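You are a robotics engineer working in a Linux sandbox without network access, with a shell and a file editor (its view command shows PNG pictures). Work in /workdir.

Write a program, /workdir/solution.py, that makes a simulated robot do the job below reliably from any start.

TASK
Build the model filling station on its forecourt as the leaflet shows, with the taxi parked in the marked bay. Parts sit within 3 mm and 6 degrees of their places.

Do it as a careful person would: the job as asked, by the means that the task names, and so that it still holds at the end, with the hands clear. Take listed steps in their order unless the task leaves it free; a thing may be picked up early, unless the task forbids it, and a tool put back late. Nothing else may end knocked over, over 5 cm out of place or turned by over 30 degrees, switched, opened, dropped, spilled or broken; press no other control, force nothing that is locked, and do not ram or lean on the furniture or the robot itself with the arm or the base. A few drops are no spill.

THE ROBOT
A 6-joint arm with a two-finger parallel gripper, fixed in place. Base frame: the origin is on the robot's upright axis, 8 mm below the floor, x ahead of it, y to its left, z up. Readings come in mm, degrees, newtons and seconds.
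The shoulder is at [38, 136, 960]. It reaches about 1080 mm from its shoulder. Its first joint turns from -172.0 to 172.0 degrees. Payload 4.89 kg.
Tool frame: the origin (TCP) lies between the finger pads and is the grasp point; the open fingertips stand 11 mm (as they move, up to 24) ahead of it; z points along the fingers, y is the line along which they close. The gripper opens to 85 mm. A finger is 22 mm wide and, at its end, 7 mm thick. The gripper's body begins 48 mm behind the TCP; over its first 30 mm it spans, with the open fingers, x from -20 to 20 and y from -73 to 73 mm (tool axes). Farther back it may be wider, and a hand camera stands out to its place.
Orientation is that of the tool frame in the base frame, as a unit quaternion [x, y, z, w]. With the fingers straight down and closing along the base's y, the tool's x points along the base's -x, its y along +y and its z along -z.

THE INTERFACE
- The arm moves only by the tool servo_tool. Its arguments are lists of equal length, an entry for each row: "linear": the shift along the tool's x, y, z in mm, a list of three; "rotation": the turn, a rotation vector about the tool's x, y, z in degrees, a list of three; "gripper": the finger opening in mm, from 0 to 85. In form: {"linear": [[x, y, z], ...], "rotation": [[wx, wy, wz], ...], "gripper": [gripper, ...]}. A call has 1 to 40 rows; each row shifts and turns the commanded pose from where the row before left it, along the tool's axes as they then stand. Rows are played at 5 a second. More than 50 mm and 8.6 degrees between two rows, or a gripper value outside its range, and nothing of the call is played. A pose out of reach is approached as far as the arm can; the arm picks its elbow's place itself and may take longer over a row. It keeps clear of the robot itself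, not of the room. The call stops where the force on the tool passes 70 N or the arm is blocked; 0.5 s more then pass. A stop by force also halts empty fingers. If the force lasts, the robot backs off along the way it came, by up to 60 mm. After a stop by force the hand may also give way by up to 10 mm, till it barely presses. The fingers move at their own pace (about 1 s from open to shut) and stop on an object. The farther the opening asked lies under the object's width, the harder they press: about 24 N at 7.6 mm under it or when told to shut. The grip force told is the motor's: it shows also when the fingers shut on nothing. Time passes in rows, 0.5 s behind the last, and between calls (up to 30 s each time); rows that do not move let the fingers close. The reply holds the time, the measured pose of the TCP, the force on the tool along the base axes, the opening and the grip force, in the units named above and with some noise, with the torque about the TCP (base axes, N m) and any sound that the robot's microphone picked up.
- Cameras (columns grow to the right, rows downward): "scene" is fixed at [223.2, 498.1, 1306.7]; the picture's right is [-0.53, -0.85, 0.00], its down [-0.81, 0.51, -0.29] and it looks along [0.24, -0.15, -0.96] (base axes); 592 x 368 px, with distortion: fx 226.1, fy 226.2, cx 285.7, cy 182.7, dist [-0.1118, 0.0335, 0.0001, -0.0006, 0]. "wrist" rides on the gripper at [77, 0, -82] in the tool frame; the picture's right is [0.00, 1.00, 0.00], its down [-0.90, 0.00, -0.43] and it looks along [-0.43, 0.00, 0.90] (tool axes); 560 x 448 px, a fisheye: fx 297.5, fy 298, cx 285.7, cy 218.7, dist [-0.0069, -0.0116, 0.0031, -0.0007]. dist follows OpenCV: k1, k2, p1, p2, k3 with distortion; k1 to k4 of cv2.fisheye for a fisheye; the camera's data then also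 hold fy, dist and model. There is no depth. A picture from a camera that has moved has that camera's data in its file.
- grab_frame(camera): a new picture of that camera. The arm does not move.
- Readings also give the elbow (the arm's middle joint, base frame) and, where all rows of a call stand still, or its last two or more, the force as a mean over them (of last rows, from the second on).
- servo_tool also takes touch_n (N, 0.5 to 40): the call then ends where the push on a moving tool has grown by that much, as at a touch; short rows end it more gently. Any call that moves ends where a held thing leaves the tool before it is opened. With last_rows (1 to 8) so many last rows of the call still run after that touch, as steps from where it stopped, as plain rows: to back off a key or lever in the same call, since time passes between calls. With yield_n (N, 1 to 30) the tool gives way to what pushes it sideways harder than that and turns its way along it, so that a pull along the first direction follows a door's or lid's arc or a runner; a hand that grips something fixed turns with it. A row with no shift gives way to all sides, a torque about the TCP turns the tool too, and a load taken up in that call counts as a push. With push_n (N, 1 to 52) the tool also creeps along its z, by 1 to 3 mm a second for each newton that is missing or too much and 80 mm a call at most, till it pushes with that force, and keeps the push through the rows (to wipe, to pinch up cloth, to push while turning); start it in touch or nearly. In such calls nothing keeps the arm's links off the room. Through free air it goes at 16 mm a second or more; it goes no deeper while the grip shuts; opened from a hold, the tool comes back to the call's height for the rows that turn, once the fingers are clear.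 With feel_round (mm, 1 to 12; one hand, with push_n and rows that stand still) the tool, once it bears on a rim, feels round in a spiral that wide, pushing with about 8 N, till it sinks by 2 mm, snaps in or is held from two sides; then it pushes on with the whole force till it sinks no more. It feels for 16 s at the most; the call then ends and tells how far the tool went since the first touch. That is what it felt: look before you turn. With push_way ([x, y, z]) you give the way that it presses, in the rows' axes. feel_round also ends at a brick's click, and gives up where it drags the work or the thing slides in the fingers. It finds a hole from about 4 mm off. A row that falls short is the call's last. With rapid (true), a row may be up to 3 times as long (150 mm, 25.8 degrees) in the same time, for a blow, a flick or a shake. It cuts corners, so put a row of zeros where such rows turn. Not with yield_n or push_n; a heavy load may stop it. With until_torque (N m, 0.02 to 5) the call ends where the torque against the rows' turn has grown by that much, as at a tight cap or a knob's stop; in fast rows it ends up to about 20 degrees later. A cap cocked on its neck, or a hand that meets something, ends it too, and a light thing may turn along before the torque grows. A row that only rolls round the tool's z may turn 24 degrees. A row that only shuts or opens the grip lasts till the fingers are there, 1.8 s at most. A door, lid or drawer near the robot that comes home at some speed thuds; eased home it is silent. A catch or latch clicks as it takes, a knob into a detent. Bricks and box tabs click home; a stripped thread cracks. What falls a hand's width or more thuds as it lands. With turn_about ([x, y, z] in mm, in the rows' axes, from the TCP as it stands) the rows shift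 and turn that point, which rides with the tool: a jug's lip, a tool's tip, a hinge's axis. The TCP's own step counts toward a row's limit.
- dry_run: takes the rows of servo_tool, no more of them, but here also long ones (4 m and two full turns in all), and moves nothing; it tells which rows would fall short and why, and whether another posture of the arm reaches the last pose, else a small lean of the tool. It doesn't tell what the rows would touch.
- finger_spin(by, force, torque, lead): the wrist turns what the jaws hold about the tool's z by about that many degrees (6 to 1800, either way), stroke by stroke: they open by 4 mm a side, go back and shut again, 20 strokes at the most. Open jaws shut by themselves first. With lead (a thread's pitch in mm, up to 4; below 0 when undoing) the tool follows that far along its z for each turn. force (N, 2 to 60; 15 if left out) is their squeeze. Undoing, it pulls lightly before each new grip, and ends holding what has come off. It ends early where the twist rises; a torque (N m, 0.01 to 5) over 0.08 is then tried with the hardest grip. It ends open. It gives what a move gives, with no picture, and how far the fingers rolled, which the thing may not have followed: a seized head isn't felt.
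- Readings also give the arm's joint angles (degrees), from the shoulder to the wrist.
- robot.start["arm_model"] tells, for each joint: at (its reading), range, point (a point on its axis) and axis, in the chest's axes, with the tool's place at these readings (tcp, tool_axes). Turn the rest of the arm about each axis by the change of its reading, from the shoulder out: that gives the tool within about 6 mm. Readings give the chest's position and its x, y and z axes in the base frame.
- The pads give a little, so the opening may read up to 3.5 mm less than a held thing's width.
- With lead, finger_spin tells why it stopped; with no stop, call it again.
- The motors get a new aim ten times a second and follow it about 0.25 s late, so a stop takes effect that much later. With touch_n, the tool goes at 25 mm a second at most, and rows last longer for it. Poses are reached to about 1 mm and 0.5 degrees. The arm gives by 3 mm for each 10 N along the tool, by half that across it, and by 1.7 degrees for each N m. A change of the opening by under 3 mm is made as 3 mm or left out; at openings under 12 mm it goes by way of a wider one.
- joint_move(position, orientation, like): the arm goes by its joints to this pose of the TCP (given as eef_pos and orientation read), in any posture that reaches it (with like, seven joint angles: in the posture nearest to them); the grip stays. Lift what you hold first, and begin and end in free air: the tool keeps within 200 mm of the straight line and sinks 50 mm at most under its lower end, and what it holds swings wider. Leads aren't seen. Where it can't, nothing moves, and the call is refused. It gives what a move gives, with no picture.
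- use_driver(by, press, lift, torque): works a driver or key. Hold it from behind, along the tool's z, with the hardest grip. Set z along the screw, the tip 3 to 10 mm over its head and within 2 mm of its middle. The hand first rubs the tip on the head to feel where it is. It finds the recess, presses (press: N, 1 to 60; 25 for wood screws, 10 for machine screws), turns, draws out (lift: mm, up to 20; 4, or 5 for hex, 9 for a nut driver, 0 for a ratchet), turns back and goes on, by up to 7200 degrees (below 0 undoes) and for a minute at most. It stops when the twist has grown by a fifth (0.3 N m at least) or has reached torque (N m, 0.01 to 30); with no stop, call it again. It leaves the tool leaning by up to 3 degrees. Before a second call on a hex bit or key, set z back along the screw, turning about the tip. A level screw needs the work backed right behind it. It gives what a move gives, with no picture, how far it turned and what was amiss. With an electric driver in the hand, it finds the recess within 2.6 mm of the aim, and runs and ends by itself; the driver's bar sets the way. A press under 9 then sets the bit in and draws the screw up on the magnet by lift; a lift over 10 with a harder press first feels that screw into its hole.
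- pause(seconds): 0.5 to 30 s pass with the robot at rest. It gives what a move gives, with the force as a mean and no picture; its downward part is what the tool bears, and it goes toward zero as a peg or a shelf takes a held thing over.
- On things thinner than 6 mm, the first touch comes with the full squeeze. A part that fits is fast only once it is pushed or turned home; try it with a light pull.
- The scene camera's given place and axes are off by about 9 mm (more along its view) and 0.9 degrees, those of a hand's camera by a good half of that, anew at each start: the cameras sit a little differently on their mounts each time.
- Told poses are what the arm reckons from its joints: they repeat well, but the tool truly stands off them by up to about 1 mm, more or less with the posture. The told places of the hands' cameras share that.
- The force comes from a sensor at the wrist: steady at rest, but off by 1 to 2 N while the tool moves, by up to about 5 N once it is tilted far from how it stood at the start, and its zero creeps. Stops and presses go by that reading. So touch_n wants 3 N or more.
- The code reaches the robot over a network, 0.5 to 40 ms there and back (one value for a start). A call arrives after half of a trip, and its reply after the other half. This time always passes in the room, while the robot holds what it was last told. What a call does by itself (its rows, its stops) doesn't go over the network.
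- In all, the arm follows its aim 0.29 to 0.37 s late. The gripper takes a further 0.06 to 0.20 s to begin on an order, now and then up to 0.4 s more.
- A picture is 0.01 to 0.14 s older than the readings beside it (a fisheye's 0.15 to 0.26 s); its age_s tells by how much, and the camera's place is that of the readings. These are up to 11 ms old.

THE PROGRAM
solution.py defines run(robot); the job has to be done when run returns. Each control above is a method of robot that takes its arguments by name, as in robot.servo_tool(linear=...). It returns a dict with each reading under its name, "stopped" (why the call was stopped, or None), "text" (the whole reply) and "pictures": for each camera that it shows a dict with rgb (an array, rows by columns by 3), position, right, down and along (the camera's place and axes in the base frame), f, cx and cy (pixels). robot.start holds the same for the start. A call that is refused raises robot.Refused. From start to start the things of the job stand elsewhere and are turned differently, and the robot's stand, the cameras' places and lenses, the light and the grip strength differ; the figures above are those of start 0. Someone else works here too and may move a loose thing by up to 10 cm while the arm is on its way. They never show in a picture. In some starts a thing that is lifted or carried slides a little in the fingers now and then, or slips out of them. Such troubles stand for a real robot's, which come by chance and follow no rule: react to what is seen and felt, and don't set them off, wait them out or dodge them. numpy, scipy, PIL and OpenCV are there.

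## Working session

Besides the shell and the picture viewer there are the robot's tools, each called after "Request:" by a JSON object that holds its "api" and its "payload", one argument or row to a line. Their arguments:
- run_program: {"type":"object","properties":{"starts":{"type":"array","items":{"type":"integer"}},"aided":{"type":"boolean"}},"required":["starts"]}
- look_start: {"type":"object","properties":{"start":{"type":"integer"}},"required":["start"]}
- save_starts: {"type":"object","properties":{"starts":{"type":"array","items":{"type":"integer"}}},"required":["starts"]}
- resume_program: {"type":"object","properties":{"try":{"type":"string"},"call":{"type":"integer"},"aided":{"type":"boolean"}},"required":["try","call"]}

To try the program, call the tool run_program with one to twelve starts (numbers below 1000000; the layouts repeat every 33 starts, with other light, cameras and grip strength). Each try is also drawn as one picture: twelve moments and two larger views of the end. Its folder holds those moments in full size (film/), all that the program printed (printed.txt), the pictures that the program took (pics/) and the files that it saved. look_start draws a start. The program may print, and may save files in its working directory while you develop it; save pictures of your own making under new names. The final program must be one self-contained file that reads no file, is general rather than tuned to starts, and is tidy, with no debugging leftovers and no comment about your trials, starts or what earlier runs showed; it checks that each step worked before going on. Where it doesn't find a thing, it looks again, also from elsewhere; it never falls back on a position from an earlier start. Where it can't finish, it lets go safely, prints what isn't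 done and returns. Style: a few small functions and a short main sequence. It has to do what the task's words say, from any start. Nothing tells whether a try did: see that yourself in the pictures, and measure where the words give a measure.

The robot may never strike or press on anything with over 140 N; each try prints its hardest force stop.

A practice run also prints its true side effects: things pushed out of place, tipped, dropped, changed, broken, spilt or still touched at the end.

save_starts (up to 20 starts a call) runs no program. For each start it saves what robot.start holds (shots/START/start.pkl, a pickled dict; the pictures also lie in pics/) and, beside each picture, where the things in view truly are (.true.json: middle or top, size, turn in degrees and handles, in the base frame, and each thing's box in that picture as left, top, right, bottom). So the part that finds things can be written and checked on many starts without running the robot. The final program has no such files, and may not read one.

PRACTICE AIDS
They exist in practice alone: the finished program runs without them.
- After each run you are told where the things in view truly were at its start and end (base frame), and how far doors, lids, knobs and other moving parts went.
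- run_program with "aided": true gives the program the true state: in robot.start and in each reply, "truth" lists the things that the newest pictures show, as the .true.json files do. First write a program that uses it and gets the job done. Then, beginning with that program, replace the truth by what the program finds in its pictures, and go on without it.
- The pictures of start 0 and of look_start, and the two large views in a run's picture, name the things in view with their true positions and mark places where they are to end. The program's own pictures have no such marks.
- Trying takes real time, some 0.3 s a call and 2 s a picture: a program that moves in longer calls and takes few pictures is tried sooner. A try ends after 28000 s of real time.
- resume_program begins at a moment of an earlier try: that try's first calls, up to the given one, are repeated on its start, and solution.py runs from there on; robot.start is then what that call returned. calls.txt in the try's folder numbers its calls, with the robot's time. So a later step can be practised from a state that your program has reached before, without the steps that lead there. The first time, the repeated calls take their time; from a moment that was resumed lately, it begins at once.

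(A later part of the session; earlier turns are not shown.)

Request:
{"api": "run_program", "payload": {
  "starts": [16,17,18,19,20,21,22,23,24,25]
}}

```text
start 16: the program ran to its end; ended at 962 s after 541 calls; force stops 0; side effects: none; picture: runs/025_start16/film.png
truly, at the start (base frame, mm): model forecourt middle [616.0, 698.0, 777.0], turned -39.0 degrees; shop counter middle [822.0, 320.0, 762.0], turned 99.0 degrees; long wall middle [777.0, 504.0, 777.0], turned -43.0 degrees; window wall middle [737.0, 459.0, 777.0], turned -43.0 degrees; short wall middle [661.0, 421.0, 777.0], turned -43.0 degrees; short wall middle [705.0, 380.0, 777.0], turned -43.0 degrees; shop roof middle [851.0, 395.0, 761.0], turned -43.0 degrees; pump island middle [316.0, 748.0, 754.0], turned -43.0 degrees; green pump middle [279.0, 662.0, 772.0], turned -27.0 degrees; yellow pump middle [216.0, 713.0, 772.0], turned -47.0 degrees; canopy column middle [208.0, 829.0, 786.0], turned -39.0 degrees; canopy column middle [154.0, 763.0, 786.0], turned -39.0 degrees; forecourt canopy middle [366.0, 815.0, 759.0], turned -36.0 degrees; pole sign middle [249.0, 853.0, 793.0], turned 170.0 degrees; model taxi middle [726.0, 277.0, 764.0], turned -49.0 degrees; blue parts tray middle [755.0, 375.0, 749.0], turned -43.0 degrees
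truly, at the end (base frame, mm): model forecourt middle [596.0, 672.0, 777.0], turned -40.0 degrees; shop counter middle [689.0, 661.0, 774.0], turned 140.0 degrees; long wall middle [706.0, 682.0, 789.0], turned -40.0 degrees; window wall middle [667.0, 634.0, 789.0], turned -40.0 degrees; short wall middle [650.0, 689.0, 789.0], turned -40.0 degrees; shop roof middle [686.0, 658.0, 829.0], turned -41.0 degrees; pump island middle [527.0, 701.0, 766.0], turned -40.0 degrees; green pump middle [514.0, 712.0, 793.0], turned -40.0 degrees; yellow pump middle [540.0, 690.0, 793.0], turned -40.0 degrees; canopy column middle [566.0, 669.0, 807.0], turned -51.0 degrees; canopy column middle [488.0, 734.0, 807.0], turned -48.0 degrees; forecourt canopy middle [527.0, 702.0, 854.0], turned -40.0 degrees; pole sign middle [556.0, 794.0, 805.0], turned 140.0 degrees; model taxi middle [619.0, 582.0, 776.0], turned -40.0 degrees; blue parts tray middle [755.0, 375.0, 749.0], turned -42.0 degrees
The filling station is built and the taxi is parked.

start 17: the program ran to its end; ended at 1161 s after 640 calls; force stops 0; side effects: none; picture: runs/025_start17/film.png
truly, at the start (base frame, mm): model forecourt middle [433.0, 757.0, 778.0], turned -39.0 degrees; shop counter middle [565.0, 413.0, 763.0], turned 154.0 degrees; long wall middle [577.0, 549.0, 778.0], turned -38.0 degrees; window wall middle [540.0, 502.0, 778.0], turned -38.0 degrees; short wall middle [467.0, 457.0, 778.0], turned -38.0 degrees; short wall middle [514.0, 420.0, 778.0], turned -38.0 degrees; shop roof middle [659.0, 446.0, 762.0], turned -38.0 degrees; pump island middle [133.0, 806.0, 755.0], turned -43.0 degrees; green pump middle [96.0, 720.0, 772.0], turned -27.0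 degrees; yellow pump middle [33.0, 771.0, 772.0], turned -47.0 degrees; canopy column middle [24.0, 887.0, 787.0], turned -39.0 degrees; canopy column middle [-29.0, 821.0, 787.0], turned -39.0 degrees; forecourt canopy middle [182.0, 873.0, 760.0], turned -36.0 degrees; pole sign middle [202.0, 981.0, 790.0], turned -73.0 degrees; model taxi middle [514.0, 326.0, 765.0], turned -46.0 degrees; blue parts tray middle [94.0, 830.0, 750.0], turned -39.0 degrees
truly, at the end (base frame, mm): model forecourt middle [412.0, 730.0, 778.0], turned -39.0 degrees; shop counter middle [505.0, 722.0, 775.0], turned 141.0 degrees; window wall middle [483.0, 695.0, 790.0], turned -39.0 degrees; short wall middle [540.0, 688.0, 790.0], turned -39.0 degrees; short wall middle [465.0, 749.0, 790.0], turned -39.0 degrees; shop roof middle [503.0, 718.0, 830.0], turned -39.0 degrees; pump island middle [342.0, 758.0, 767.0], turned -39.0 degrees; green pump middle [328.0, 769.0, 793.0], turned -39.0 degrees; yellow pump middle [355.0, 748.0, 793.0], turned -39.0 degrees; canopy column middle [302.0, 790.0, 808.0], turned -43.0 degrees; canopy column middle [381.0, 726.0, 808.0], turned -15.0 degrees; forecourt canopy middle [342.0, 759.0, 855.0], turned -39.0 degrees; pole sign middle [369.0, 852.0, 806.0], turned -39.0 degrees; model taxi middle [436.0, 641.0, 777.0], turned -39.0 degrees; blue parts tray middle [94.0, 830.0, 750.0], turned -39.0 degrees
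right column: the arm was stopped on its way (stopped in row 17: the held thing left the tool; the commanded pose is now the measured one)
The filling station is built and the taxi is parked.

start 18: the program ran to its end; ended at 1349 s after 766 calls; force stops 0; side effects: none; picture: runs/025_start18/film.png
truly, at the start (base frame, mm): model forecourt middle [738.0, 573.0, 780.0], turned -48.0 degrees; shop counter middle [810.0, 226.0, 764.0], turned 133.0 degrees; long wall middle [841.0, 350.0, 780.0], turned -49.0 degrees; window wall middle [796.0, 310.0, 780.0], turned -49.0 degrees; short wall middle [716.0, 280.0, 780.0], turned -49.0 degrees; short wall middle [756.0, 235.0, 780.0], turned -49.0 degrees; shop roof middle [903.0, 234.0, 764.0], turned -49.0 degrees; pump island middle [455.0, 686.0, 757.0], turned -55.0 degrees; green pump middle [401.0, 610.0, 774.0], turned -39.0 degrees; yellow pump middle [350.0, 672.0, 774.0], turned -59.0 degrees; canopy column middle [365.0, 788.0, 789.0], turned -51.0 degrees; canopy column middle [299.0, 734.0, 789.0], turned -51.0 degrees; forecourt canopy middle [517.0, 741.0, 762.0], turned -48.0 degrees; pole sign middle [626.0, 815.0, 792.0], turned 160.0 degrees; model taxi middle [765.0, 130.0, 766.0], turned -55.0 degrees
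truly, at the end (base frame, mm): model forecourt middle [714.0, 549.0, 780.0], turned -47.0 degrees; shop counter middle [805.0, 527.0, 776.0], turned 133.0 degrees; window wall middle [779.0, 503.0, 792.0], turned -47.0 degrees; short wall middle [770.0, 559.0, 792.0], turned -47.0 degrees; short wall middle [835.0, 489.0, 792.0], turned -48.0 degrees; shop roof middle [803.0, 525.0, 832.0], turned -47.0 degrees; pump island middle [650.0, 587.0, 769.0], turned -48.0 degrees; green pump middle [638.0, 600.0, 795.0], turned -48.0 degrees; yellow pump middle [661.0, 575.0, 795.0], turned -48.0 degrees; canopy column middle [684.0, 549.0, 810.0], turned -59.0 degrees; canopy column middle [615.0, 625.0, 810.0], turned -48.0 degrees; forecourt canopy middle [649.0, 588.0, 857.0], turned -47.0 degrees; pole sign middle [690.0, 676.0, 808.0], turned 133.0 degrees; model taxi middle [725.0, 458.0, 778.0], turned -47.0 degrees
The filling station is built and the taxi is parked.

start 19: the program ran to its end; ended at 980 s after 560 calls; force stops 0; side effects: none; picture: runs/025_start19/film.png
truly, at the start (base frame, mm): model forecourt middle [635.0, 583.0, 784.0], turned -47.0 degrees; shop counter middle [756.0, 250.0, 768.0], turned 30.0 degrees; long wall middle [782.0, 382.0, 784.0], turned -50.0 degrees; window wall middle [737.0, 343.0, 784.0], turned -50.0 degrees; short wall middle [656.0, 314.0, 784.0], turned -50.0 degrees; short wall middle [695.0, 268.0, 784.0], turned -50.0 degrees; shop roof middle [843.0, 265.0, 768.0], turned -50.0 degrees; pump island middle [356.0, 686.0, 761.0], turned -51.0 degrees; green pump middle [307.0, 606.0, 778.0], turned -35.0 degrees; yellow pump middle [253.0, 665.0, 778.0], turned -55.0 degrees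; canopy column middle [260.0, 781.0, 793.0], turned -47.0 degrees; canopy column middle [198.0, 723.0, 793.0], turned -47.0 degrees; forecourt canopy middle [415.0, 745.0, 766.0], turned -44.0 degrees; pole sign middle [513.0, 833.0, 796.0], turned -10.0 degrees; model taxi middle [703.0, 163.0, 770.0], turned -56.0 degrees; blue parts tray middle [322.0, 715.0, 756.0], turned -47.0 degrees
truly, at the end (base frame, mm): model forecourt middle [616.0, 566.0, 784.0], turned -48.0 degrees; shop counter middle [707.0, 544.0, 780.0], turned -48.0 degrees; window wall middle [681.0, 520.0, 796.0], turned -47.0 degrees; short wall middle [736.0, 505.0, 796.0], turned -48.0 degrees; shop roof middle [705.0, 541.0, 836.0], turned -48.0 degrees; pump island middle [551.0, 604.0, 773.0], turned -47.0 degrees; green pump middle [540.0, 616.0, 799.0], turned -47.0 degrees; yellow pump middle [562.0, 592.0, 799.0], turned -47.0 degrees; canopy column middle [586.0, 566.0, 814.0], turned -45.0 degrees; canopy column middle [516.0, 641.0, 814.0], turned -55.0 degrees; forecourt canopy middle [551.0, 603.0, 861.0], turned -48.0 degrees; pole sign middle [592.0, 693.0, 812.0], turned -49.0 degrees; model taxi middle [626.0, 474.0, 782.0], turned -47.0 degrees; blue parts tray middle [322.0, 716.0, 756.0], turned -47.0 degrees
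roof: it seems to have been moved
The filling station is built and the taxi is parked.

start 20: the program ran to its end; ended at 1045 s after 576 calls; force stops 0; side effects: none; picture: runs/025_start20/film.png
truly, at the start (base frame, mm): model forecourt middle [707.0, 587.0, 777.0], turned -50.0 degrees; shop counter middle [817.0, 187.0, 761.0], turned -38.0 degrees; long wall middle [808.0, 366.0, 777.0], turned -46.0 degrees; window wall middle [765.0, 324.0, 777.0], turned -46.0 degrees; short wall middle [687.0, 290.0, 777.0], turned -46.0 degrees; short wall middle [728.0, 247.0, 777.0], turned -46.0 degrees; shop roof middle [875.0, 253.0, 761.0], turned -46.0 degrees; pump island middle [421.0, 691.0, 754.0], turned -54.0 degrees; green pump middle [369.0, 613.0, 771.0], turned -38.0 degrees; yellow pump middle [317.0, 674.0, 771.0], turned -58.0 degrees; canopy column middle [329.0, 790.0, 786.0], turned -50.0 degrees; canopy column middle [265.0, 735.0, 786.0], turned -50.0 degrees; forecourt canopy middle [482.0, 747.0, 759.0], turned -47.0 degrees; pole sign middle [413.0, 880.0, 793.0], turned 60.0 degrees; model taxi middle [775.0, 139.0, 763.0], turned 124.0 degrees; blue parts tray middle [778.0, 239.0, 749.0], turned -46.0 degrees
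truly, at the end (base frame, mm): model forecourt middle [682.0, 564.0, 777.0], turned -50.0 degrees; shop counter middle [772.0, 538.0, 773.0], turned -50.0 degrees; window wall middle [745.0, 515.0, 789.0], turned -50.0 degrees; short wall middle [738.0, 572.0, 789.0], turned -50.0 degrees; shop roof middle [769.0, 535.0, 829.0], turned -50.0 degrees; pump island middle [619.0, 605.0, 766.0], turned -50.0 degrees; green pump middle [608.0, 618.0, 792.0], turned -50.0 degrees; yellow pump middle [630.0, 592.0, 792.0], turned -50.0 degrees; canopy column middle [586.0, 644.0, 807.0], turned -57.0 degrees; canopy column middle [652.0, 566.0, 807.0], turned -47.0 degrees; forecourt canopy middle [619.0, 605.0, 854.0], turned -50.0 degrees; pole sign middle [664.0, 692.0, 805.0], turned 130.0 degrees; model taxi middle [689.0, 472.0, 775.0], turned -50.0 degrees; blue parts tray middle [778.0, 239.0, 749.0], turned -46.0 degrees
The filling station is built and the taxi is parked.

start 21: the program ran to its end; ended at 1190 s after 657 calls; force stops 0; side effects: none; picture: runs/025_start21/film.png
truly, at the start (base frame, mm): model forecourt middle [539.0, 664.0, 773.0], turned -42.0 degrees; shop counter middle [721.0, 300.0, 758.0], turned 142.0 degrees; long wall middle [695.0, 484.0, 773.0], turned -39.0 degrees; window wall middle [657.0, 437.0, 773.0], turned -39.0 degrees; short wall middle [583.0, 394.0, 773.0], turned -39.0 degrees; short wall middle [630.0, 356.0, 773.0], turned -39.0 degrees; shop roof middle [775.0, 380.0, 757.0], turned -39.0 degrees; pump island middle [237.0, 722.0, 750.0], turned -43.0 degrees; green pump middle [200.0, 636.0, 768.0], turned -27.0 degrees; yellow pump middle [138.0, 687.0, 768.0], turned -47.0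 degrees; canopy column middle [130.0, 803.0, 782.0], turned -39.0 degrees; canopy column middle [76.0, 737.0, 782.0], turned -39.0 degrees; forecourt canopy middle [287.0, 788.0, 755.0], turned -36.0 degrees; pole sign middle [316.0, 973.0, 785.0], turned -132.0 degrees; model taxi middle [657.0, 254.0, 760.0], turned -45.0 degrees; blue parts tray middle [680.0, 354.0, 745.0], turned -39.0 degrees
truly, at the end (base frame, mm): model forecourt middle [519.0, 643.0, 773.0], turned -42.0 degrees; shop counter middle [611.0, 628.0, 770.0], turned 138.0 degrees; window wall middle [588.0, 603.0, 785.0], turned -43.0 degrees; short wall middle [573.0, 658.0, 785.0], turned -42.0 degrees; short wall middle [644.0, 593.0, 785.0], turned -42.0 degrees; shop roof middle [609.0, 626.0, 825.0], turned -43.0 degrees; pump island middle [451.0, 675.0, 762.0], turned -43.0 degrees; green pump middle [438.0, 687.0, 789.0], turned -43.0 degrees; yellow pump middle [463.0, 664.0, 789.0], turned -42.0 degrees; canopy column middle [488.0, 641.0, 803.0], turned -50.0 degrees; canopy column middle [413.0, 710.0, 803.0], turned -48.0 degrees; forecourt canopy middle [451.0, 675.0, 850.0], turned -43.0 degrees; pole sign middle [483.0, 767.0, 801.0], turned -42.0 degrees; model taxi middle [537.0, 552.0, 772.0], turned -42.0 degrees; blue parts tray middle [680.0, 354.0, 745.0], turned -39.0 degrees
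shop counter: the arm was stopped on its way (stopped in row 17: the held thing left the tool; the commanded pose is now the measured one)
right short wall: it has slipped
The filling station is built and the taxi is parked.

start 22: the program ran to its end; ended at 1011 s after 577 calls; force stops 0; side effects: none; picture: runs/025_start22/film.png
truly, at the start (base frame, mm): model forecourt middle [513.0, 709.0, 766.0], turned -40.0 degrees; shop counter middle [675.0, 370.0, 751.0], turned -132.0 degrees; long wall middle [669.0, 515.0, 766.0], turned -38.0 degrees; window wall middle [633.0, 467.0, 766.0], turned -38.0 degrees; short wall middle [560.0, 422.0, 766.0], turned -38.0 degrees; short wall middle [608.0, 386.0, 766.0], turned -38.0 degrees; shop roof middle [752.0, 413.0, 750.0], turned -38.0 degrees; pump island middle [231.0, 770.0, 743.0], turned -44.0 degrees; green pump middle [192.0, 685.0, 761.0], turned -28.0 degrees; yellow pump middle [131.0, 736.0, 761.0], turned -48.0 degrees; canopy column middle [124.0, 853.0, 775.0], turned -40.0 degrees; canopy column middle [69.0, 788.0, 775.0], turned -40.0 degrees; forecourt canopy middle [282.0, 835.0, 748.0], turned -37.0 degrees; pole sign middle [364.0, 910.0, 778.0], turned 164.0 degrees; model taxi middle [669.0, 266.0, 753.0], turned 62.0 degrees; blue parts tray middle [658.0, 385.0, 738.0], turned -38.0 degrees
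truly, at the end (base frame, mm): model forecourt middle [490.0, 683.0, 766.0], turned -40.0 degrees; shop counter middle [583.0, 673.0, 763.0], turned 140.0 degrees; long wall middle [600.0, 693.0, 778.0], turned -40.0 degrees; window wall middle [561.0, 646.0, 778.0], turned -40.0 degrees; short wall middle [544.0, 701.0, 778.0], turned -40.0 degrees; shop roof middle [581.0, 670.0, 818.0], turned -40.0 degrees; pump island middle [420.0, 712.0, 755.0], turned -40.0 degrees; green pump middle [407.0, 723.0, 782.0], turned -40.0 degrees; yellow pump middle [433.0, 702.0, 782.0], turned -40.0 degrees; canopy column middle [381.0, 745.0, 796.0], turned -46.0 degrees; canopy column middle [459.0, 680.0, 796.0], turned -41.0 degrees; forecourt canopy middle [421.0, 712.0, 843.0], turned -40.0 degrees; pole sign middle [449.0, 806.0, 794.0], turned 140.0 degrees; model taxi middle [513.0, 593.0, 765.0], turned -40.0 degrees; blue parts tray middle [658.0, 385.0, 738.0], turned -37.0 degrees
The filling station is built and the taxi is parked.

start 23: the program ran to its end; ended at 1017 s after 563 calls; force stops 0; side effects: none; picture: runs/025_start23/film.png
truly, at the start (base frame, mm): model forecourt middle [451.0, 683.0, 782.0], turned -45.0 degrees; shop counter middle [578.0, 322.0, 767.0], turned -146.0 degrees; long wall middle [597.0, 490.0, 782.0], turned -41.0 degrees; window wall middle [557.0, 444.0, 782.0], turned -41.0 degrees; short wall middle [482.0, 404.0, 782.0], turned -41.0 degrees; short wall middle [527.0, 365.0, 782.0], turned -41.0 degrees; shop roof middle [673.0, 383.0, 766.0], turned -41.0 degrees; pump island middle [137.0, 747.0, 759.0], turned -42.0 degrees; green pump middle [101.0, 661.0, 777.0], turned -26.0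 degrees; yellow pump middle [38.0, 710.0, 777.0], turned -46.0 degrees; canopy column middle [27.0, 826.0, 791.0], turned -38.0 degrees; canopy column middle [-25.0, 759.0, 791.0], turned -38.0 degrees; forecourt canopy middle [302.0, 890.0, 760.0], turned -37.0 degrees; pole sign middle [200.0, 835.0, 798.0], turned 173.0 degrees; model taxi middle [584.0, 247.0, 769.0], turned 53.0 degrees; blue parts tray middle [577.0, 361.0, 754.0], turned -41.0 degrees
truly, at the end (base frame, mm): model forecourt middle [439.0, 671.0, 782.0], turned -45.0 degrees; shop counter middle [531.0, 652.0, 779.0], turned 135.0 degrees; window wall middle [507.0, 628.0, 794.0], turned -45.0 degrees; short wall middle [495.0, 684.0, 794.0], turned -45.0 degrees; short wall middle [562.0, 616.0, 794.0], turned -45.0 degrees; shop roof middle [529.0, 649.0, 834.0], turned -45.0 degrees; pump island middle [373.0, 707.0, 771.0], turned -46.0 degrees; green pump middle [362.0, 719.0, 798.0], turned -45.0 degrees; yellow pump middle [385.0, 695.0, 798.0], turned -45.0 degrees; canopy column middle [337.0, 744.0, 812.0], turned -47.0 degrees; canopy column middle [409.0, 671.0, 812.0], turned -40.0 degrees; forecourt canopy middle [374.0, 708.0, 859.0], turned -46.0 degrees; pole sign middle [410.0, 798.0, 810.0], turned 135.0 degrees; model taxi middle [454.0, 580.0, 781.0], turned -45.0 degrees; blue parts tray middle [577.0, 361.0, 754.0], turned -41.0 degrees
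The filling station is built and the taxi is parked.

start 24: the program ran to its end; ended at 1069 s after 594 calls; force stops 0; side effects: none; picture: runs/025_start24/film.png
truly, at the start (base frame, mm): model forecourt middle [581.0, 613.0, 780.0], turned -41.0 degrees; shop counter middle [751.0, 200.0, 765.0], turned 5.0 degrees; long wall middle [724.0, 407.0, 780.0], turned -41.0 degrees; window wall middle [685.0, 361.0, 780.0], turned -41.0 degrees; short wall middle [610.0, 320.0, 780.0], turned -41.0 degrees; short wall middle [655.0, 281.0, 780.0], turned -41.0 degrees; shop roof middle [801.0, 300.0, 764.0], turned -41.0 degrees; pump island middle [292.0, 672.0, 757.0], turned -46.0 degrees; green pump middle [251.0, 588.0, 775.0], turned -30.0 degrees; yellow pump middle [191.0, 641.0, 775.0], turned -50.0 degrees; canopy column middle [188.0, 758.0, 789.0], turned -42.0 degrees; canopy column middle [131.0, 694.0, 789.0], turned -42.0 degrees; forecourt canopy middle [345.0, 736.0, 762.0], turned -39.0 degrees; pole sign middle [247.0, 789.0, 796.0], turned -32.0 degrees; model taxi middle [670.0, 184.0, 767.0], turned 139.0 degrees; blue parts tray middle [255.0, 698.0, 752.0], turned -42.0 degrees
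truly, at the end (base frame, mm): model forecourt middle [573.0, 605.0, 780.0], turned -41.0 degrees; shop counter middle [666.0, 593.0, 777.0], turned -41.0 degrees; window wall middle [643.0, 567.0, 792.0], turned -41.0 degrees; short wall middle [627.0, 622.0, 792.0], turned -41.0 degrees; short wall middle [699.0, 559.0, 792.0], turned -41.0 degrees; shop roof middle [663.0, 590.0, 832.0], turned -41.0 degrees; pump island middle [504.0, 637.0, 769.0], turned -41.0 degrees; green pump middle [491.0, 648.0, 796.0], turned -41.0 degrees; yellow pump middle [517.0, 625.0, 796.0], turned -41.0 degrees; canopy column middle [466.0, 670.0, 810.0], turned -45.0 degrees; canopy column middle [543.0, 603.0, 810.0], turned -49.0 degrees; forecourt canopy middle [504.0, 637.0, 857.0], turned -41.0 degrees; pole sign middle [535.0, 729.0, 808.0], turned -41.0 degrees; model taxi middle [593.0, 516.0, 779.0], turned -41.0 degrees; blue parts tray middle [257.0, 700.0, 752.0], turned -41.0 degrees
pump island: it has slipped
The filling station is built and the taxi is parked.

start 25: the program ran to its end; ended at 1010 s after 566 calls; force stops 0; side effects: none; picture: runs/025_start25/film.png
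truly, at the start (base frame, mm): model forecourt middle [479.0, 686.0, 767.0], turned -44.0 degrees; shop counter middle [598.0, 284.0, 751.0], turned -157.0 degrees; long wall middle [629.0, 505.0, 767.0], turned -42.0 degrees; window wall middle [588.0, 460.0, 767.0], turned -42.0 degrees; short wall middle [512.0, 421.0, 767.0], turned -42.0 degrees; short wall middle [556.0, 381.0, 767.0], turned -42.0 degrees; shop roof middle [703.0, 396.0, 751.0], turned -42.0 degrees; pump island middle [170.0, 764.0, 744.0], turned -50.0 degrees; green pump middle [123.0, 684.0, 761.0], turned -34.0 degrees; yellow pump middle [68.0, 741.0, 761.0], turned -54.0 degrees; canopy column middle [73.0, 858.0, 776.0], turned -46.0 degrees; canopy column middle [12.0, 799.0, 776.0], turned -46.0 degrees; forecourt canopy middle [191.0, 840.0, 749.0], turned 132.0 degrees; pole sign middle [317.0, 886.0, 779.0], turned 99.0 degrees; model taxi middle [548.0, 314.0, 753.0], turned 51.0 degrees
truly, at the end (base frame, mm): model forecourt middle [442.0, 673.0, 767.0], turned -45.0 degrees; window wall middle [509.0, 630.0, 779.0], turned -45.0 degrees; shop roof middle [532.0, 652.0, 819.0], turned -46.0 degrees; pump island middle [376.0, 709.0, 756.0], turned -45.0 degrees; green pump middle [364.0, 721.0, 782.0], turned -45.0 degrees; yellow pump middle [388.0, 697.0, 782.0], turned -45.0 degrees; canopy column middle [412.0, 673.0, 797.0], turned -48.0 degrees; canopy column middle [340.0, 745.0, 797.0], turned -56.0 degrees; forecourt canopy middle [376.0, 709.0, 844.0], turned 135.0 degrees; pole sign middle [413.0, 800.0, 795.0], turned 135.0 degrees; model taxi middle [457.0, 583.0, 765.0], turned -45.0 degrees
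The filling station is built and the taxi is parked.
```

```bash
cd /workdir && md5sum solution.py && wc -l solution.py && ls runs | tail -15 && ls runs/025_start25
```

```text
7adf942f2d4330abfb1bb68648bd57cc  solution.py
1278 solution.py
024_start275
024_start277
024_start278
024_start301
024_start302
025_start16
025_start17
025_start18
025_start19
025_start20
025_start21
025_start22
025_start23
025_start24
025_start25
calls.txt
film
film.png
pics
printed.txt
solution.py
```

```bash
cd /workdir && sed -n 1,420p solution.py
```

```text
"""Builds the model filling station and parks the taxi in its bay.

Every part is modelled as a few coloured convex solids. The hand camera is calibrated on the
forecourt. Then, in the leaflet's order, each part is found by its colours, measured by its
edges, felt into its seat and looked at again. A forecourt that stands too far away for the
shop's walls is drawn near for them and then pushed back.
"""
from collections import namedtuple
from contextlib import suppress
from functools import lru_cache
from itertools import product

import cv2
import numpy as np
from numpy.linalg import inv, norm
from scipy.ndimage import distance_transform_edt, rotate
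from scipy.spatial import ConvexHull
from scipy.spatial.transform import Rotation


# ---------------------------------------------------------------- poses (mm, degrees, 4 x 4)

def frame(rotation, position):
    T = np.eye(4)
    T[:3, :3], T[:3, 3] = rotation.as_matrix(), position
    return T


def pose(x=0, y=0, z=0, yaw=0, pitch=0, roll=0):
    return frame(Rotation.from_euler("ZYX", [yaw, pitch, roll], degrees=True), [x, y, z])


def motion(step):
    """The pose for a shift (first three numbers) and a rotation vector (last three)."""
    return frame(Rotation.from_rotvec(step[3:6], degrees=True), step[:3])


def between(a, b):
    """Shift and rotation vector that lead from pose a to pose b, in a's axes."""
    T = inv(a) @ b
    return np.r_[T[:3, 3], Rotation.from_matrix(T[:3, :3]).as_rotvec(degrees=True)]


def carry(T, points):
    return np.asarray(points) @ T[:3, :3].T + T[:3, 3]


def raised(T, height):
    return pose(z=height) @ T


def bearing(vector):
    return np.degrees(np.arctan2(vector[1], vector[0]))


def unit(vectors):
    return vectors / (norm(vectors, axis=-1, keepdims=True) + 1e-9)


def thinned(items, most):
    return items[np.linspace(0, len(items) - 1, min(most, len(items))).astype(int)]


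# ---------------------------------------------------------------- shapes

# A typical RGB value, then the ranges of redness, yellowness and brightness (log ratios).
PALETTE = {
    "white": ((225, 225, 220), (-0.05, 0.08), (-0.07, 0.14), (4.7, 6.0)),
    "cream": ((205, 200, 180), (-0.03, 0.10), (-0.03, 0.22), (4.5, 6.0)),
    "label": ((170, 170, 170), (-0.15, 0.08), (-0.12, 0.25), (4.3, 6.0)),
    "grey": ((175, 175, 175), (-0.04, 0.04), (-0.06, 0.06), (4.6, 5.6)),
    "slate": ((105, 108, 118), (-0.06, 0.02), (-0.13, 0.02), (4.2, 5.15)),
    "black": ((35, 35, 40), (-0.30, 0.40), (-0.40, 0.30), (0.0, 4.5)),
    "red": ((190, 55, 60), (0.16, 2.00), (0.00, 0.80), (3.7, 5.5)),
    "yellow": ((225, 210, 100), (-0.03, 0.20), (0.25, 2.00), (4.6, 6.0)),
    "brass": ((150, 125, 55), (0.02, 0.38), (0.15, 1.50), (4.0, 5.5)),
    "brown": ((115, 80, 55), (0.10, 0.42), (0.05, 0.60), (3.7, 5.15)),
    "green": ((35, 105, 70), (-1.00, -0.20), (-0.28, 0.15), (3.7, 4.75)),
    "lawn": ((170, 220, 140), (-0.35, -0.08), (0.17, 0.45), (4.8, 6.0)),
    "teal": ((40, 125, 135), (-1.20, -0.27), (-0.70, -0.10), (3.8, 5.1)),
    "navy": ((45, 65, 135), (-0.50, -0.10), (-1.20, -0.42), (3.8, 5.0)),
    "glass": ((110, 135, 150), (-0.25, 0.02), (-0.30, 0.10), (4.2, 5.3)),
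    "ground": ((110, 155, 130), (-0.60, -0.14), (-0.70, 0.15), (4.3, 5.5)),
    "wood": ((190, 165, 110), (0.00, 0.20), (0.15, 0.60), (4.0, 5.5)),
}
COLOURS = list(PALETTE)
RGB = np.array([entry[0] for entry in PALETTE.values()], float)
MAT = (110, 155, 130)
BACKDROP, BEVELLED = -1, COLOURS.index("wood")


def block(colour, length, width, bottom, top, x=0, y=0, rounding=0):
    """An upright prism with rounded corners, as (colour, corner points)."""
    arc = np.radians(np.linspace(0, 90, 1 if not rounding else 4 if rounding < 4 else 6))
    quarter = np.c_[length / 2 + rounding * (np.cos(arc) - 1), width / 2 + rounding * (np.sin(arc) - 1)]
    return colour, np.array([[x + sx * u, y + sy * v, z] for u, v in quarter
                             for sx, sy, z in product((-1, 1), (-1, 1), (bottom, top))])


def rod(colour, diameter, bottom, top, x=0, y=0):
    return block(colour, diameter, diameter, bottom, top, x, y, diameter / 2)


def wrap(*solids):
    """One convex solid round several."""
    return solids[0][0], np.vstack([corners for _, corners in solids])


def peg(diameter, bottom, top, x, y=0, colour="brass"):
    return wrap(rod(colour, diameter, bottom, top - 1.5, x, y), rod(colour, diameter - 2.5, bottom, top, x, y))


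def hull_edges(hull, spacing):
    """Points along the true edges of a convex hull, each with its edge's direction."""
    found = []
    for i, k in product(range(len(hull.simplices)), range(3)):
        j = hull.neighbors[i, k]
        if j > i and hull.equations[i, :3] @ hull.equations[j, :3] < 0.9999:
            a, b = hull.points[np.delete(hull.simplices[i], k)]
            count = max(1, round(norm(b - a) / spacing))
            found += [np.r_[a + (b - a) * (n + 0.5) / count, unit(b - a)] for n in range(count)]
    return found


class Shape:
    """A body made of coloured convex solids, which looks the same after a turn by period degrees."""

    def __init__(self, solids, spacing=3, period=180):
        self.period = period
        hulls = [ConvexHull(np.unique(corners.round(6), axis=0)) for _, corners in solids]
        planes = [np.unique(hull.equations.round(4), axis=0) for hull in hulls]
        counts = [len(p) for p in planes]
        self.planes = np.vstack(planes)
        self.first = np.cumsum([0] + counts[:-1])
        self.owner = np.repeat(np.arange(len(solids)), counts)
        self.colours = np.array([COLOURS.index(colour) for colour, _ in solids])
        self.corners = np.vstack([hull.points for hull in hulls])
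        edges = np.array([edge for hull in hulls for edge in hull_edges(hull, spacing)])
        edges = edges[self.distance(edges[:, :3]) > -0.05]
        self.points, self.tangents = edges[:, :3], edges[:, 3:]
        self.middle = (self.corners.min(0) + self.corners.max(0)) / 2
        self.radius = norm(self.corners - self.middle, axis=1).max()

    def bottom(self, place):
        """The height of the body's lowest point when it is at place."""
        return carry(place, self.corners)[:, 2].min()

    def distance(self, points):
        """About how far each point lies outside the body (below 0 inside)."""
        heights = points @ self.planes[:, :3].T + self.planes[:, 3]
        return np.maximum.reduceat(heights, self.first, axis=1).min(1)

    def cast(self, eye, points):
        """Follows sight lines through points: mm from each point to the hit, its colour and normal."""
        slope = unit(points - eye) @ self.planes[:, :3].T + 1e-12
        depth = -(self.planes[:, :3] @ eye + self.planes[:, 3]) / slope
        entering = np.where(slope < 0, depth, 0)
        near = np.maximum.reduceat(entering, self.first, axis=1)
        far = np.minimum.reduceat(np.where(slope > 0, depth, 1e6), self.first, axis=1)
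        near[near >= far] = 1e6
        solid, hit = near.argmin(1), near.min(1)
        plane = (entering * (self.owner == solid[:, None])).argmax(1)
        return (hit - norm(points - eye, axis=1), np.where(hit < 1e6, self.colours[solid], BACKDROP),
                self.planes[plane, :3])

    def outline(self, eye, most=700):
        """The edges that show from eye: points, directions across them, colours on both sides."""
        some = thinned(np.arange(len(self.points)), most)
        some = some[self.cast(eye, self.points[some])[0] > -0.3]
        points = self.points[some]
        across = unit(np.cross(self.tangents[some], points - eye))
        (d1, c1, n1), (d2, c2, n2) = (self.cast(eye, points + side * across) for side in (-0.04, 0.04))
        shows = (c1 != c2) | (c1 != BACKDROP) & ((abs(d1 - d2) > 4) | ((n1 * n2).sum(1) < 0.6))
        return points[shows], across[shows], c1[shows], c2[shows]

    def stencil(self, eye, most=110):
        """Points over the body and in a ring round it, each with a colour and the weight of seeing it."""
        sight = unit(self.middle - eye)
        sides = np.linalg.svd(self.corners - self.middle - np.outer((self.corners - self.middle) @ sight, sight),
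                              full_matrices=False)[2][:2]
        spans = abs((self.corners - self.middle) @ sides.T).max(0) * 1.15 + 5
        pitch = np.sqrt(spans.prod() / 120)
        u, v = np.meshgrid(*(np.arange(-span, span, pitch) for span in spans))
        points = self.middle + np.c_[u.ravel(), v.ravel()] @ sides
        depth, colours, _ = self.cast(eye, points)
        on = colours != BACKDROP
        gap, nearest = distance_transform_edt(~on.reshape(u.shape), return_indices=True)
        nearest = np.ravel_multi_index(nearest, u.shape).ravel()
        points, colours = points + unit(points - eye) * depth[nearest, None], colours[nearest]
        inner, ring = thinned(np.flatnonzero(on), most), thinned(np.flatnonzero((gap > 1) & (gap < 2.1)), most // 2)
        weights = np.bincount(colours[inner])[colours[inner]] ** -0.4
        chosen = np.r_[inner, ring]
        return points[chosen], colours[chosen], np.r_[weights / weights.sum(), np.full(len(ring), -0.6 / len(ring))]

    def resting(self, pitch, roll):
        """The body's pose on z = 0, middle over the origin. After a quarter turn it settles on a side."""
        turn = pose(pitch=pitch, roll=roll) @ pose(*-self.middle)
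        if pitch % 90 or roll % 90:
            return raised(turn, -self.bottom(turn))
        faces = ConvexHull(carry(turn, self.corners)).equations
        face = faces[(faces[:, 2] / faces[:, 3]).argmax()]
        return frame(Rotation.align_vectors([[0, 0, -1]], [face[:3]])[0], [0, 0, -face[3]]) @ turn


# ---------------------------------------------------------------- models of the kit and the hand

# The forecourt's frame: x to the right and y to the back as the leaflet draws it, z up from its underside.
DECK = 16
SHOP_X, SHOP_Y = 78, 48
ISLAND_X, ISLAND_Y = -72, -22
BAY_X, BAY_Y = 75, -54


def post_solids(sx, sy):
    """A corner post of the shop with its two slots."""
    return [block("white", length, width, DECK, 70, SHOP_X + sx * x, SHOP_Y + sy * y)
            for length, width, x, y in ((10, 10, 50, 33), (4, 4, 43, 36), (4, 4, 53, 26), (4, 4, 43, 26))]


def forecourt_solids():
    def paint(colour, length, width, x, y):
        return block(colour, length, width, DECK - 0.3, DECK + 0.01, x, y)

    solids = [wrap(block("wood", 300, 200, 1, DECK - 1), block("wood", 298.6, 198.6, 0, DECK)),
              block("grey", 298.6, 198.6, DECK - 0.3, DECK + 0.005),
              paint("lawn", 129.4, 57.4, -84.6, 70.6), paint("white", 141.4, 105.4, 78.6, 46.6)]
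    solids += [paint("yellow", 14.5, 3.2, -128 + 26 * n, -85) for n in range(5)]
    for s in (-1, 1):
        solids += [paint("white", 121, 2.4, BAY_X, BAY_Y + 25.4 * s),
                   paint("white", 2.4, 48.4, BAY_X + 59.3 * s, BAY_Y),
                   peg(5, DECK, DECK + 6, ISLAND_X + 35 * s, ISLAND_Y), peg(4, DECK, DECK + 6, SHOP_X + 12 * s, 52),
                   peg(4, DECK, DECK + 6, -110 + 7 * s, 68)]
        solids += post_solids(s, -1) + post_solids(s, 1)
    return solids


def wall_solids(length):
    return [block("red", length, 5, 0, 16), block("cream", length, 5, 16, 62),
            block("red", length - 10, 5.02, 50, 53)]


def window_wall_solids():
    return [block("red", 89, 5, 0, 16), block("cream", 89, 5, 48, 62), block("teal", 18, 5.02, 0.1, 48),
            block("cream", 6.5, 5, 16, 48, -41.25), block("cream", 6.5, 5, 16, 48, 41.25)]


def island_solids():
    solids = [block("white", 128, 30, 0, 9, rounding=14)]
    for s in (-1, 1):
        solids += [rod("black", 5.8, 8, 9.01, 35 * s), peg(5, 9, 16, 51 * s),
                   peg(4, 9, 15, 22 * s), peg(4, 9, 15, 12 * s)]
    return solids


def pump_solids(colour):
    return [wrap(block(colour, 19.4, 13.4, 7, 35, rounding=1.5), block(colour, 17, 11, 7, 37, rounding=1.5)),
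            block("black", 19.4, 13.4, 0, 7, rounding=1.5), block("label", 14, 13.9, 21, 33),
            wrap(rod("white", 12, 42, 47), rod("white", 8, 39.4, 49.4))]


def sign_solids():
    colour, disc = rod("navy", 33.6, -3.9, 3.9)
    return [(colour, carry(pose(z=76.6, roll=90), disc)), block("white", 28, 20, 0, 7, rounding=3),
            rod("white", 7.6, 7, 61), rod("black", 4.8, 6, 7.01, -7), rod("black", 4.8, 6, 7.01, 7)]


def taxi_solids():
    return [wrap(block("yellow", 101, 38, 5.5, 16.5, -1, rounding=3),
                 block("yellow", 94, 34, 5.5, 20.5, -2, rounding=3)),
            wrap(block("glass", 50, 32, 19, 20.5, -9.5), block("glass", 22, 29, 19, 30.8, -8)),
            block("yellow", 23, 30.5, 30.8, 31.8, -8), block("white", 6, 12, 31.8, 35, -8),
            block("black", 10, 36, 0, 5.5, -31), block("black", 10, 36, 0, 5.5, 31)]


FORECOURT = Shape(forecourt_solids(), spacing=6, period=360)
COUNTER = Shape([block("brown", 40, 14, 0, 24), block("brass", 9, 7.5, 24, 30)], spacing=2)
LONG_WALL, SHORT_WALL = Shape(wall_solids(89), spacing=2), Shape(wall_solids(55), spacing=2)
WINDOW_WALL = Shape(window_wall_solids(), spacing=2)
ROOF = Shape([block("slate", 120, 86, 6, 10), block("slate", 90, 56, 0, 6), block("white", 72, 8, 10, 30)])
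ISLAND = Shape(island_solids())
GREEN_PUMP, YELLOW_PUMP = Shape(pump_solids("green"), spacing=2), Shape(pump_solids("yellow"), spacing=2)
COLUMN = Shape([wrap(rod("red", 19.6, 0, 9), rod("red", 12, 0, 12)), rod("white", 11.4, 12, 74),
                peg(5, 74, 80, 0, colour="white")], period=15)
CANOPY = Shape([block("red", 136, 60, 0, 8, rounding=14), block("white", 60, 8, 8, 26),
                rod("black", 5.8, 7, 8.01, -51), rod("black", 5.8, 7, 8.01, 51)])
SIGN, TAXI = Shape(sign_solids()), Shape(taxi_solids(), period=360)


def tip_length(opening):
    """How far the fingertips stand ahead of the TCP: the fingers swing on 57 mm links."""
    return np.sqrt(57.15 ** 2 - (opening / 2 - 5.5) ** 2) - 33


@lru_cache(maxsize=None)
def hand_shape(opening, margin=0, with_wrist=True):
    """The gripper in the tool frame, grown by a margin."""
    gap, tip = opening / 2, tip_length(opening)

    def slab(half_x, inner, outer, z, side):
        return block("black", 2 * (half_x + margin), outer - inner + 2 * margin, z - 0.1, z + margin,
                     0, side * (inner + outer) / 2)

    solids = [block("black", 72 + 2 * margin, 80, -100, -61 + margin)]
    for s in (-1, 1):
        solids += [wrap(slab(11, gap, gap + 7, tip, s), slab(11, gap, gap + 13, tip - 16, s),
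                        slab(11, gap, gap + 15, tip - 38, s)),
                   wrap(slab(14, gap + 2, gap + 20, tip - 38, s), slab(19, gap / 2, gap + 32, tip - 47, s),
                        slab(20, min(gap, 12), 68, -80, s))]
    if with_wrist:
        solids += [rod("black", 90, -290, -100), block("black", 60, 40, -115, -68, 65)]
    return Shape(solids, spacing=8)


# ---------------------------------------------------------------- pictures

def tool_pose(reading):
    return frame(Rotation.from_quat(reading["orientation"]), reading["eef_pos"])


def camera_pose(picture):
    axes = np.array([picture["right"], picture["down"], picture["along"]]).T
    return frame(Rotation.from_matrix(axes), picture["position"])


def sample(image, pixels):
    """Bilinear look-up of an (n, m, 2) array of pixel places."""
    return cv2.remap(image, pixels.astype(np.float32), None, cv2.INTER_LINEAR)


class View:
    """A picture of the hand camera with the poses of the tool and of the camera."""

    def __init__(self, picture, tool, opening, mount, gains):
        self.picture, self.tool, self.opening, self.mount = picture, tool, opening, mount
        self.rgb = cv2.GaussianBlur(picture["rgb"].astype(np.float32), (0, 0), 0.7)
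        self.gains, self.maps = gains, {}

    @property
    def camera(self):
        return self.tool @ self.mount

    def project(self, points):
        """Pixels of points given in the camera's frame."""
        p, (x, y, z) = self.picture, np.moveaxis(points, -1, 0)
        k1, k2, k3, k4 = map(float, p["dist"][:4])
        radius = np.sqrt(x * x + y * y + 1e-9)
        angle = np.minimum(np.arctan2(radius, z), 1.5)
        square = angle * angle
        scale = angle * (1 + square * (k1 + square * (k2 + square * (k3 + square * k4)))) / radius
        return np.stack([x * scale * p["f"] + p["cx"], y * scale * p["fy"] + p["cy"]], -1)

    def shows(self, points, screens=()):
        """Which points (camera frame) are in the picture, hidden by neither the gripper nor a screen."""
        pixels, size = self.project(points), np.array(self.rgb.shape[1::-1])
        seen = ((pixels > 6) & (pixels < size - 7)).all(1) & (unit(points)[:, 2] > 0.58)
        for shape, place in [(hand_shape(round(self.opening), 1.5, False), self.tool), *screens]:
            T = inv(place) @ self.camera
            passing = seen & (norm(np.cross(unit(points), carry(inv(T), shape.middle)), axis=1) < shape.radius)
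            seen[passing] = shape.cast(T[:3, 3], carry(T, points[passing]))[0] > 0
        return seen

    def likeness(self, colour):
        """For each pixel, from 0 to 1, how well it fits one of the palette's colours."""
        if colour not in self.maps:
            r, g, b = np.log(self.rgb * self.gains + 20).transpose(2, 0, 1)
            ranges = zip((r - g, (r + g) / 2 - b, (r + g + b) / 3), PALETTE[COLOURS[colour]][1:], (0.05, 0.07, 0.2))
            excess = sum(((x - np.clip(x, *limits)) / soft) ** 2 for x, limits, soft in ranges)
            self.maps[colour] = cv2.GaussianBlur(np.exp(-excess).astype(np.float32), (0, 0), 0.7)
        return self.maps[colour]


# ---------------------------------------------------------------- measuring by edges

Edges = namedtuple("Edges", "points pixels normals weights")
Fit = namedtuple("Fit", "values spread support")


def find_edges(view, shape, T, reach, screens=()):
    """Seeks each visible edge of a shape within reach pixels; T is its pose in the camera's frame."""
    points, across, before, after = shape.outline(inv(T)[:3, 3], 1500)
    keep = view.shows(carry(T, points), screens)
    points, across, before, after = points[keep], across[keep], before[keep], after[keep]
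    pixels = view.project(carry(T, points))
    if not len(points):
        return Edges(points, pixels, pixels, np.zeros(0))
    normals = unit(view.project(carry(T, points + 0.1 * across)) - pixels)
    offsets = np.arange(-reach - 1, reach + 1.1, 0.5)
    line = pixels[:, None] + offsets[:, None] * normals[:, None]
    lanes = np.array([sample(view.rgb, line + k * normals[:, None, ::-1] * [1, -1]) for k in (-1, 0, 1)])
    change = (lanes[:, :, 2:] - lanes[:, :, :-2]).mean(0)
    strength = norm(change, axis=2)
    parallel = norm(lanes[2] - lanes[0], axis=2)[:, 1:-1] < 0.5 * strength + 1
    expected = (RGB[after] - RGB[before]) * ((before != BACKDROP) & (after != BACKDROP))[:, None]
    right_way = (change * expected[:, None]).sum(2) >= 0
    left, middle, right = strength[:, :-2], strength[:, 1:-1], strength[:, 2:]
    peaks = (middle >= left) & (middle > right) & (middle > 4) & (right_way & parallel)[:, 1:-1]
    merit = peaks * middle * np.exp(-(offsets[2:-2] / reach) ** 2)
    top = np.arange(len(points)), merit.argmax(1)
    fraction = 0.5 * (left - right)[top] / np.minimum((left + right - 2 * middle)[top], -1e-3)
    shift = offsets[2:-2][top[1]] + 0.5 * np.clip(fraction, -1, 1)
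    crisp = np.where((before == BEVELLED) | (after == BEVELLED), 0.1, 1)
    weights = crisp * peaks[top] * np.minimum(middle[top] / 18, 1)
    return Edges(points, pixels + shift[:, None] * normals, normals, weights)


def fit(shape, views, placing, slack, reaches=(5, 3, 2), screens=()):
    """Fits the numbers that placing(values, view) turns into a shape's pose in a view's camera.

    They start at zero and are believed to lie within slack of it. The support is the share
    of the edges that were found where the result puts them.
    """
    values, belief = np.zeros(len(slack)), np.diag(1 / np.square(slack))
    for reach in reaches:
        found = [find_edges(v, shape, placing(values, v), reach, screens) for v in views]
        strength = np.concatenate([e.weights for e in found])

        def misses(x):
            return np.concatenate([((v.project(carry(placing(x, v), e.points)) - e.pixels) * e.normals).sum(1)
                                   for v, e in zip(views, found)])
```

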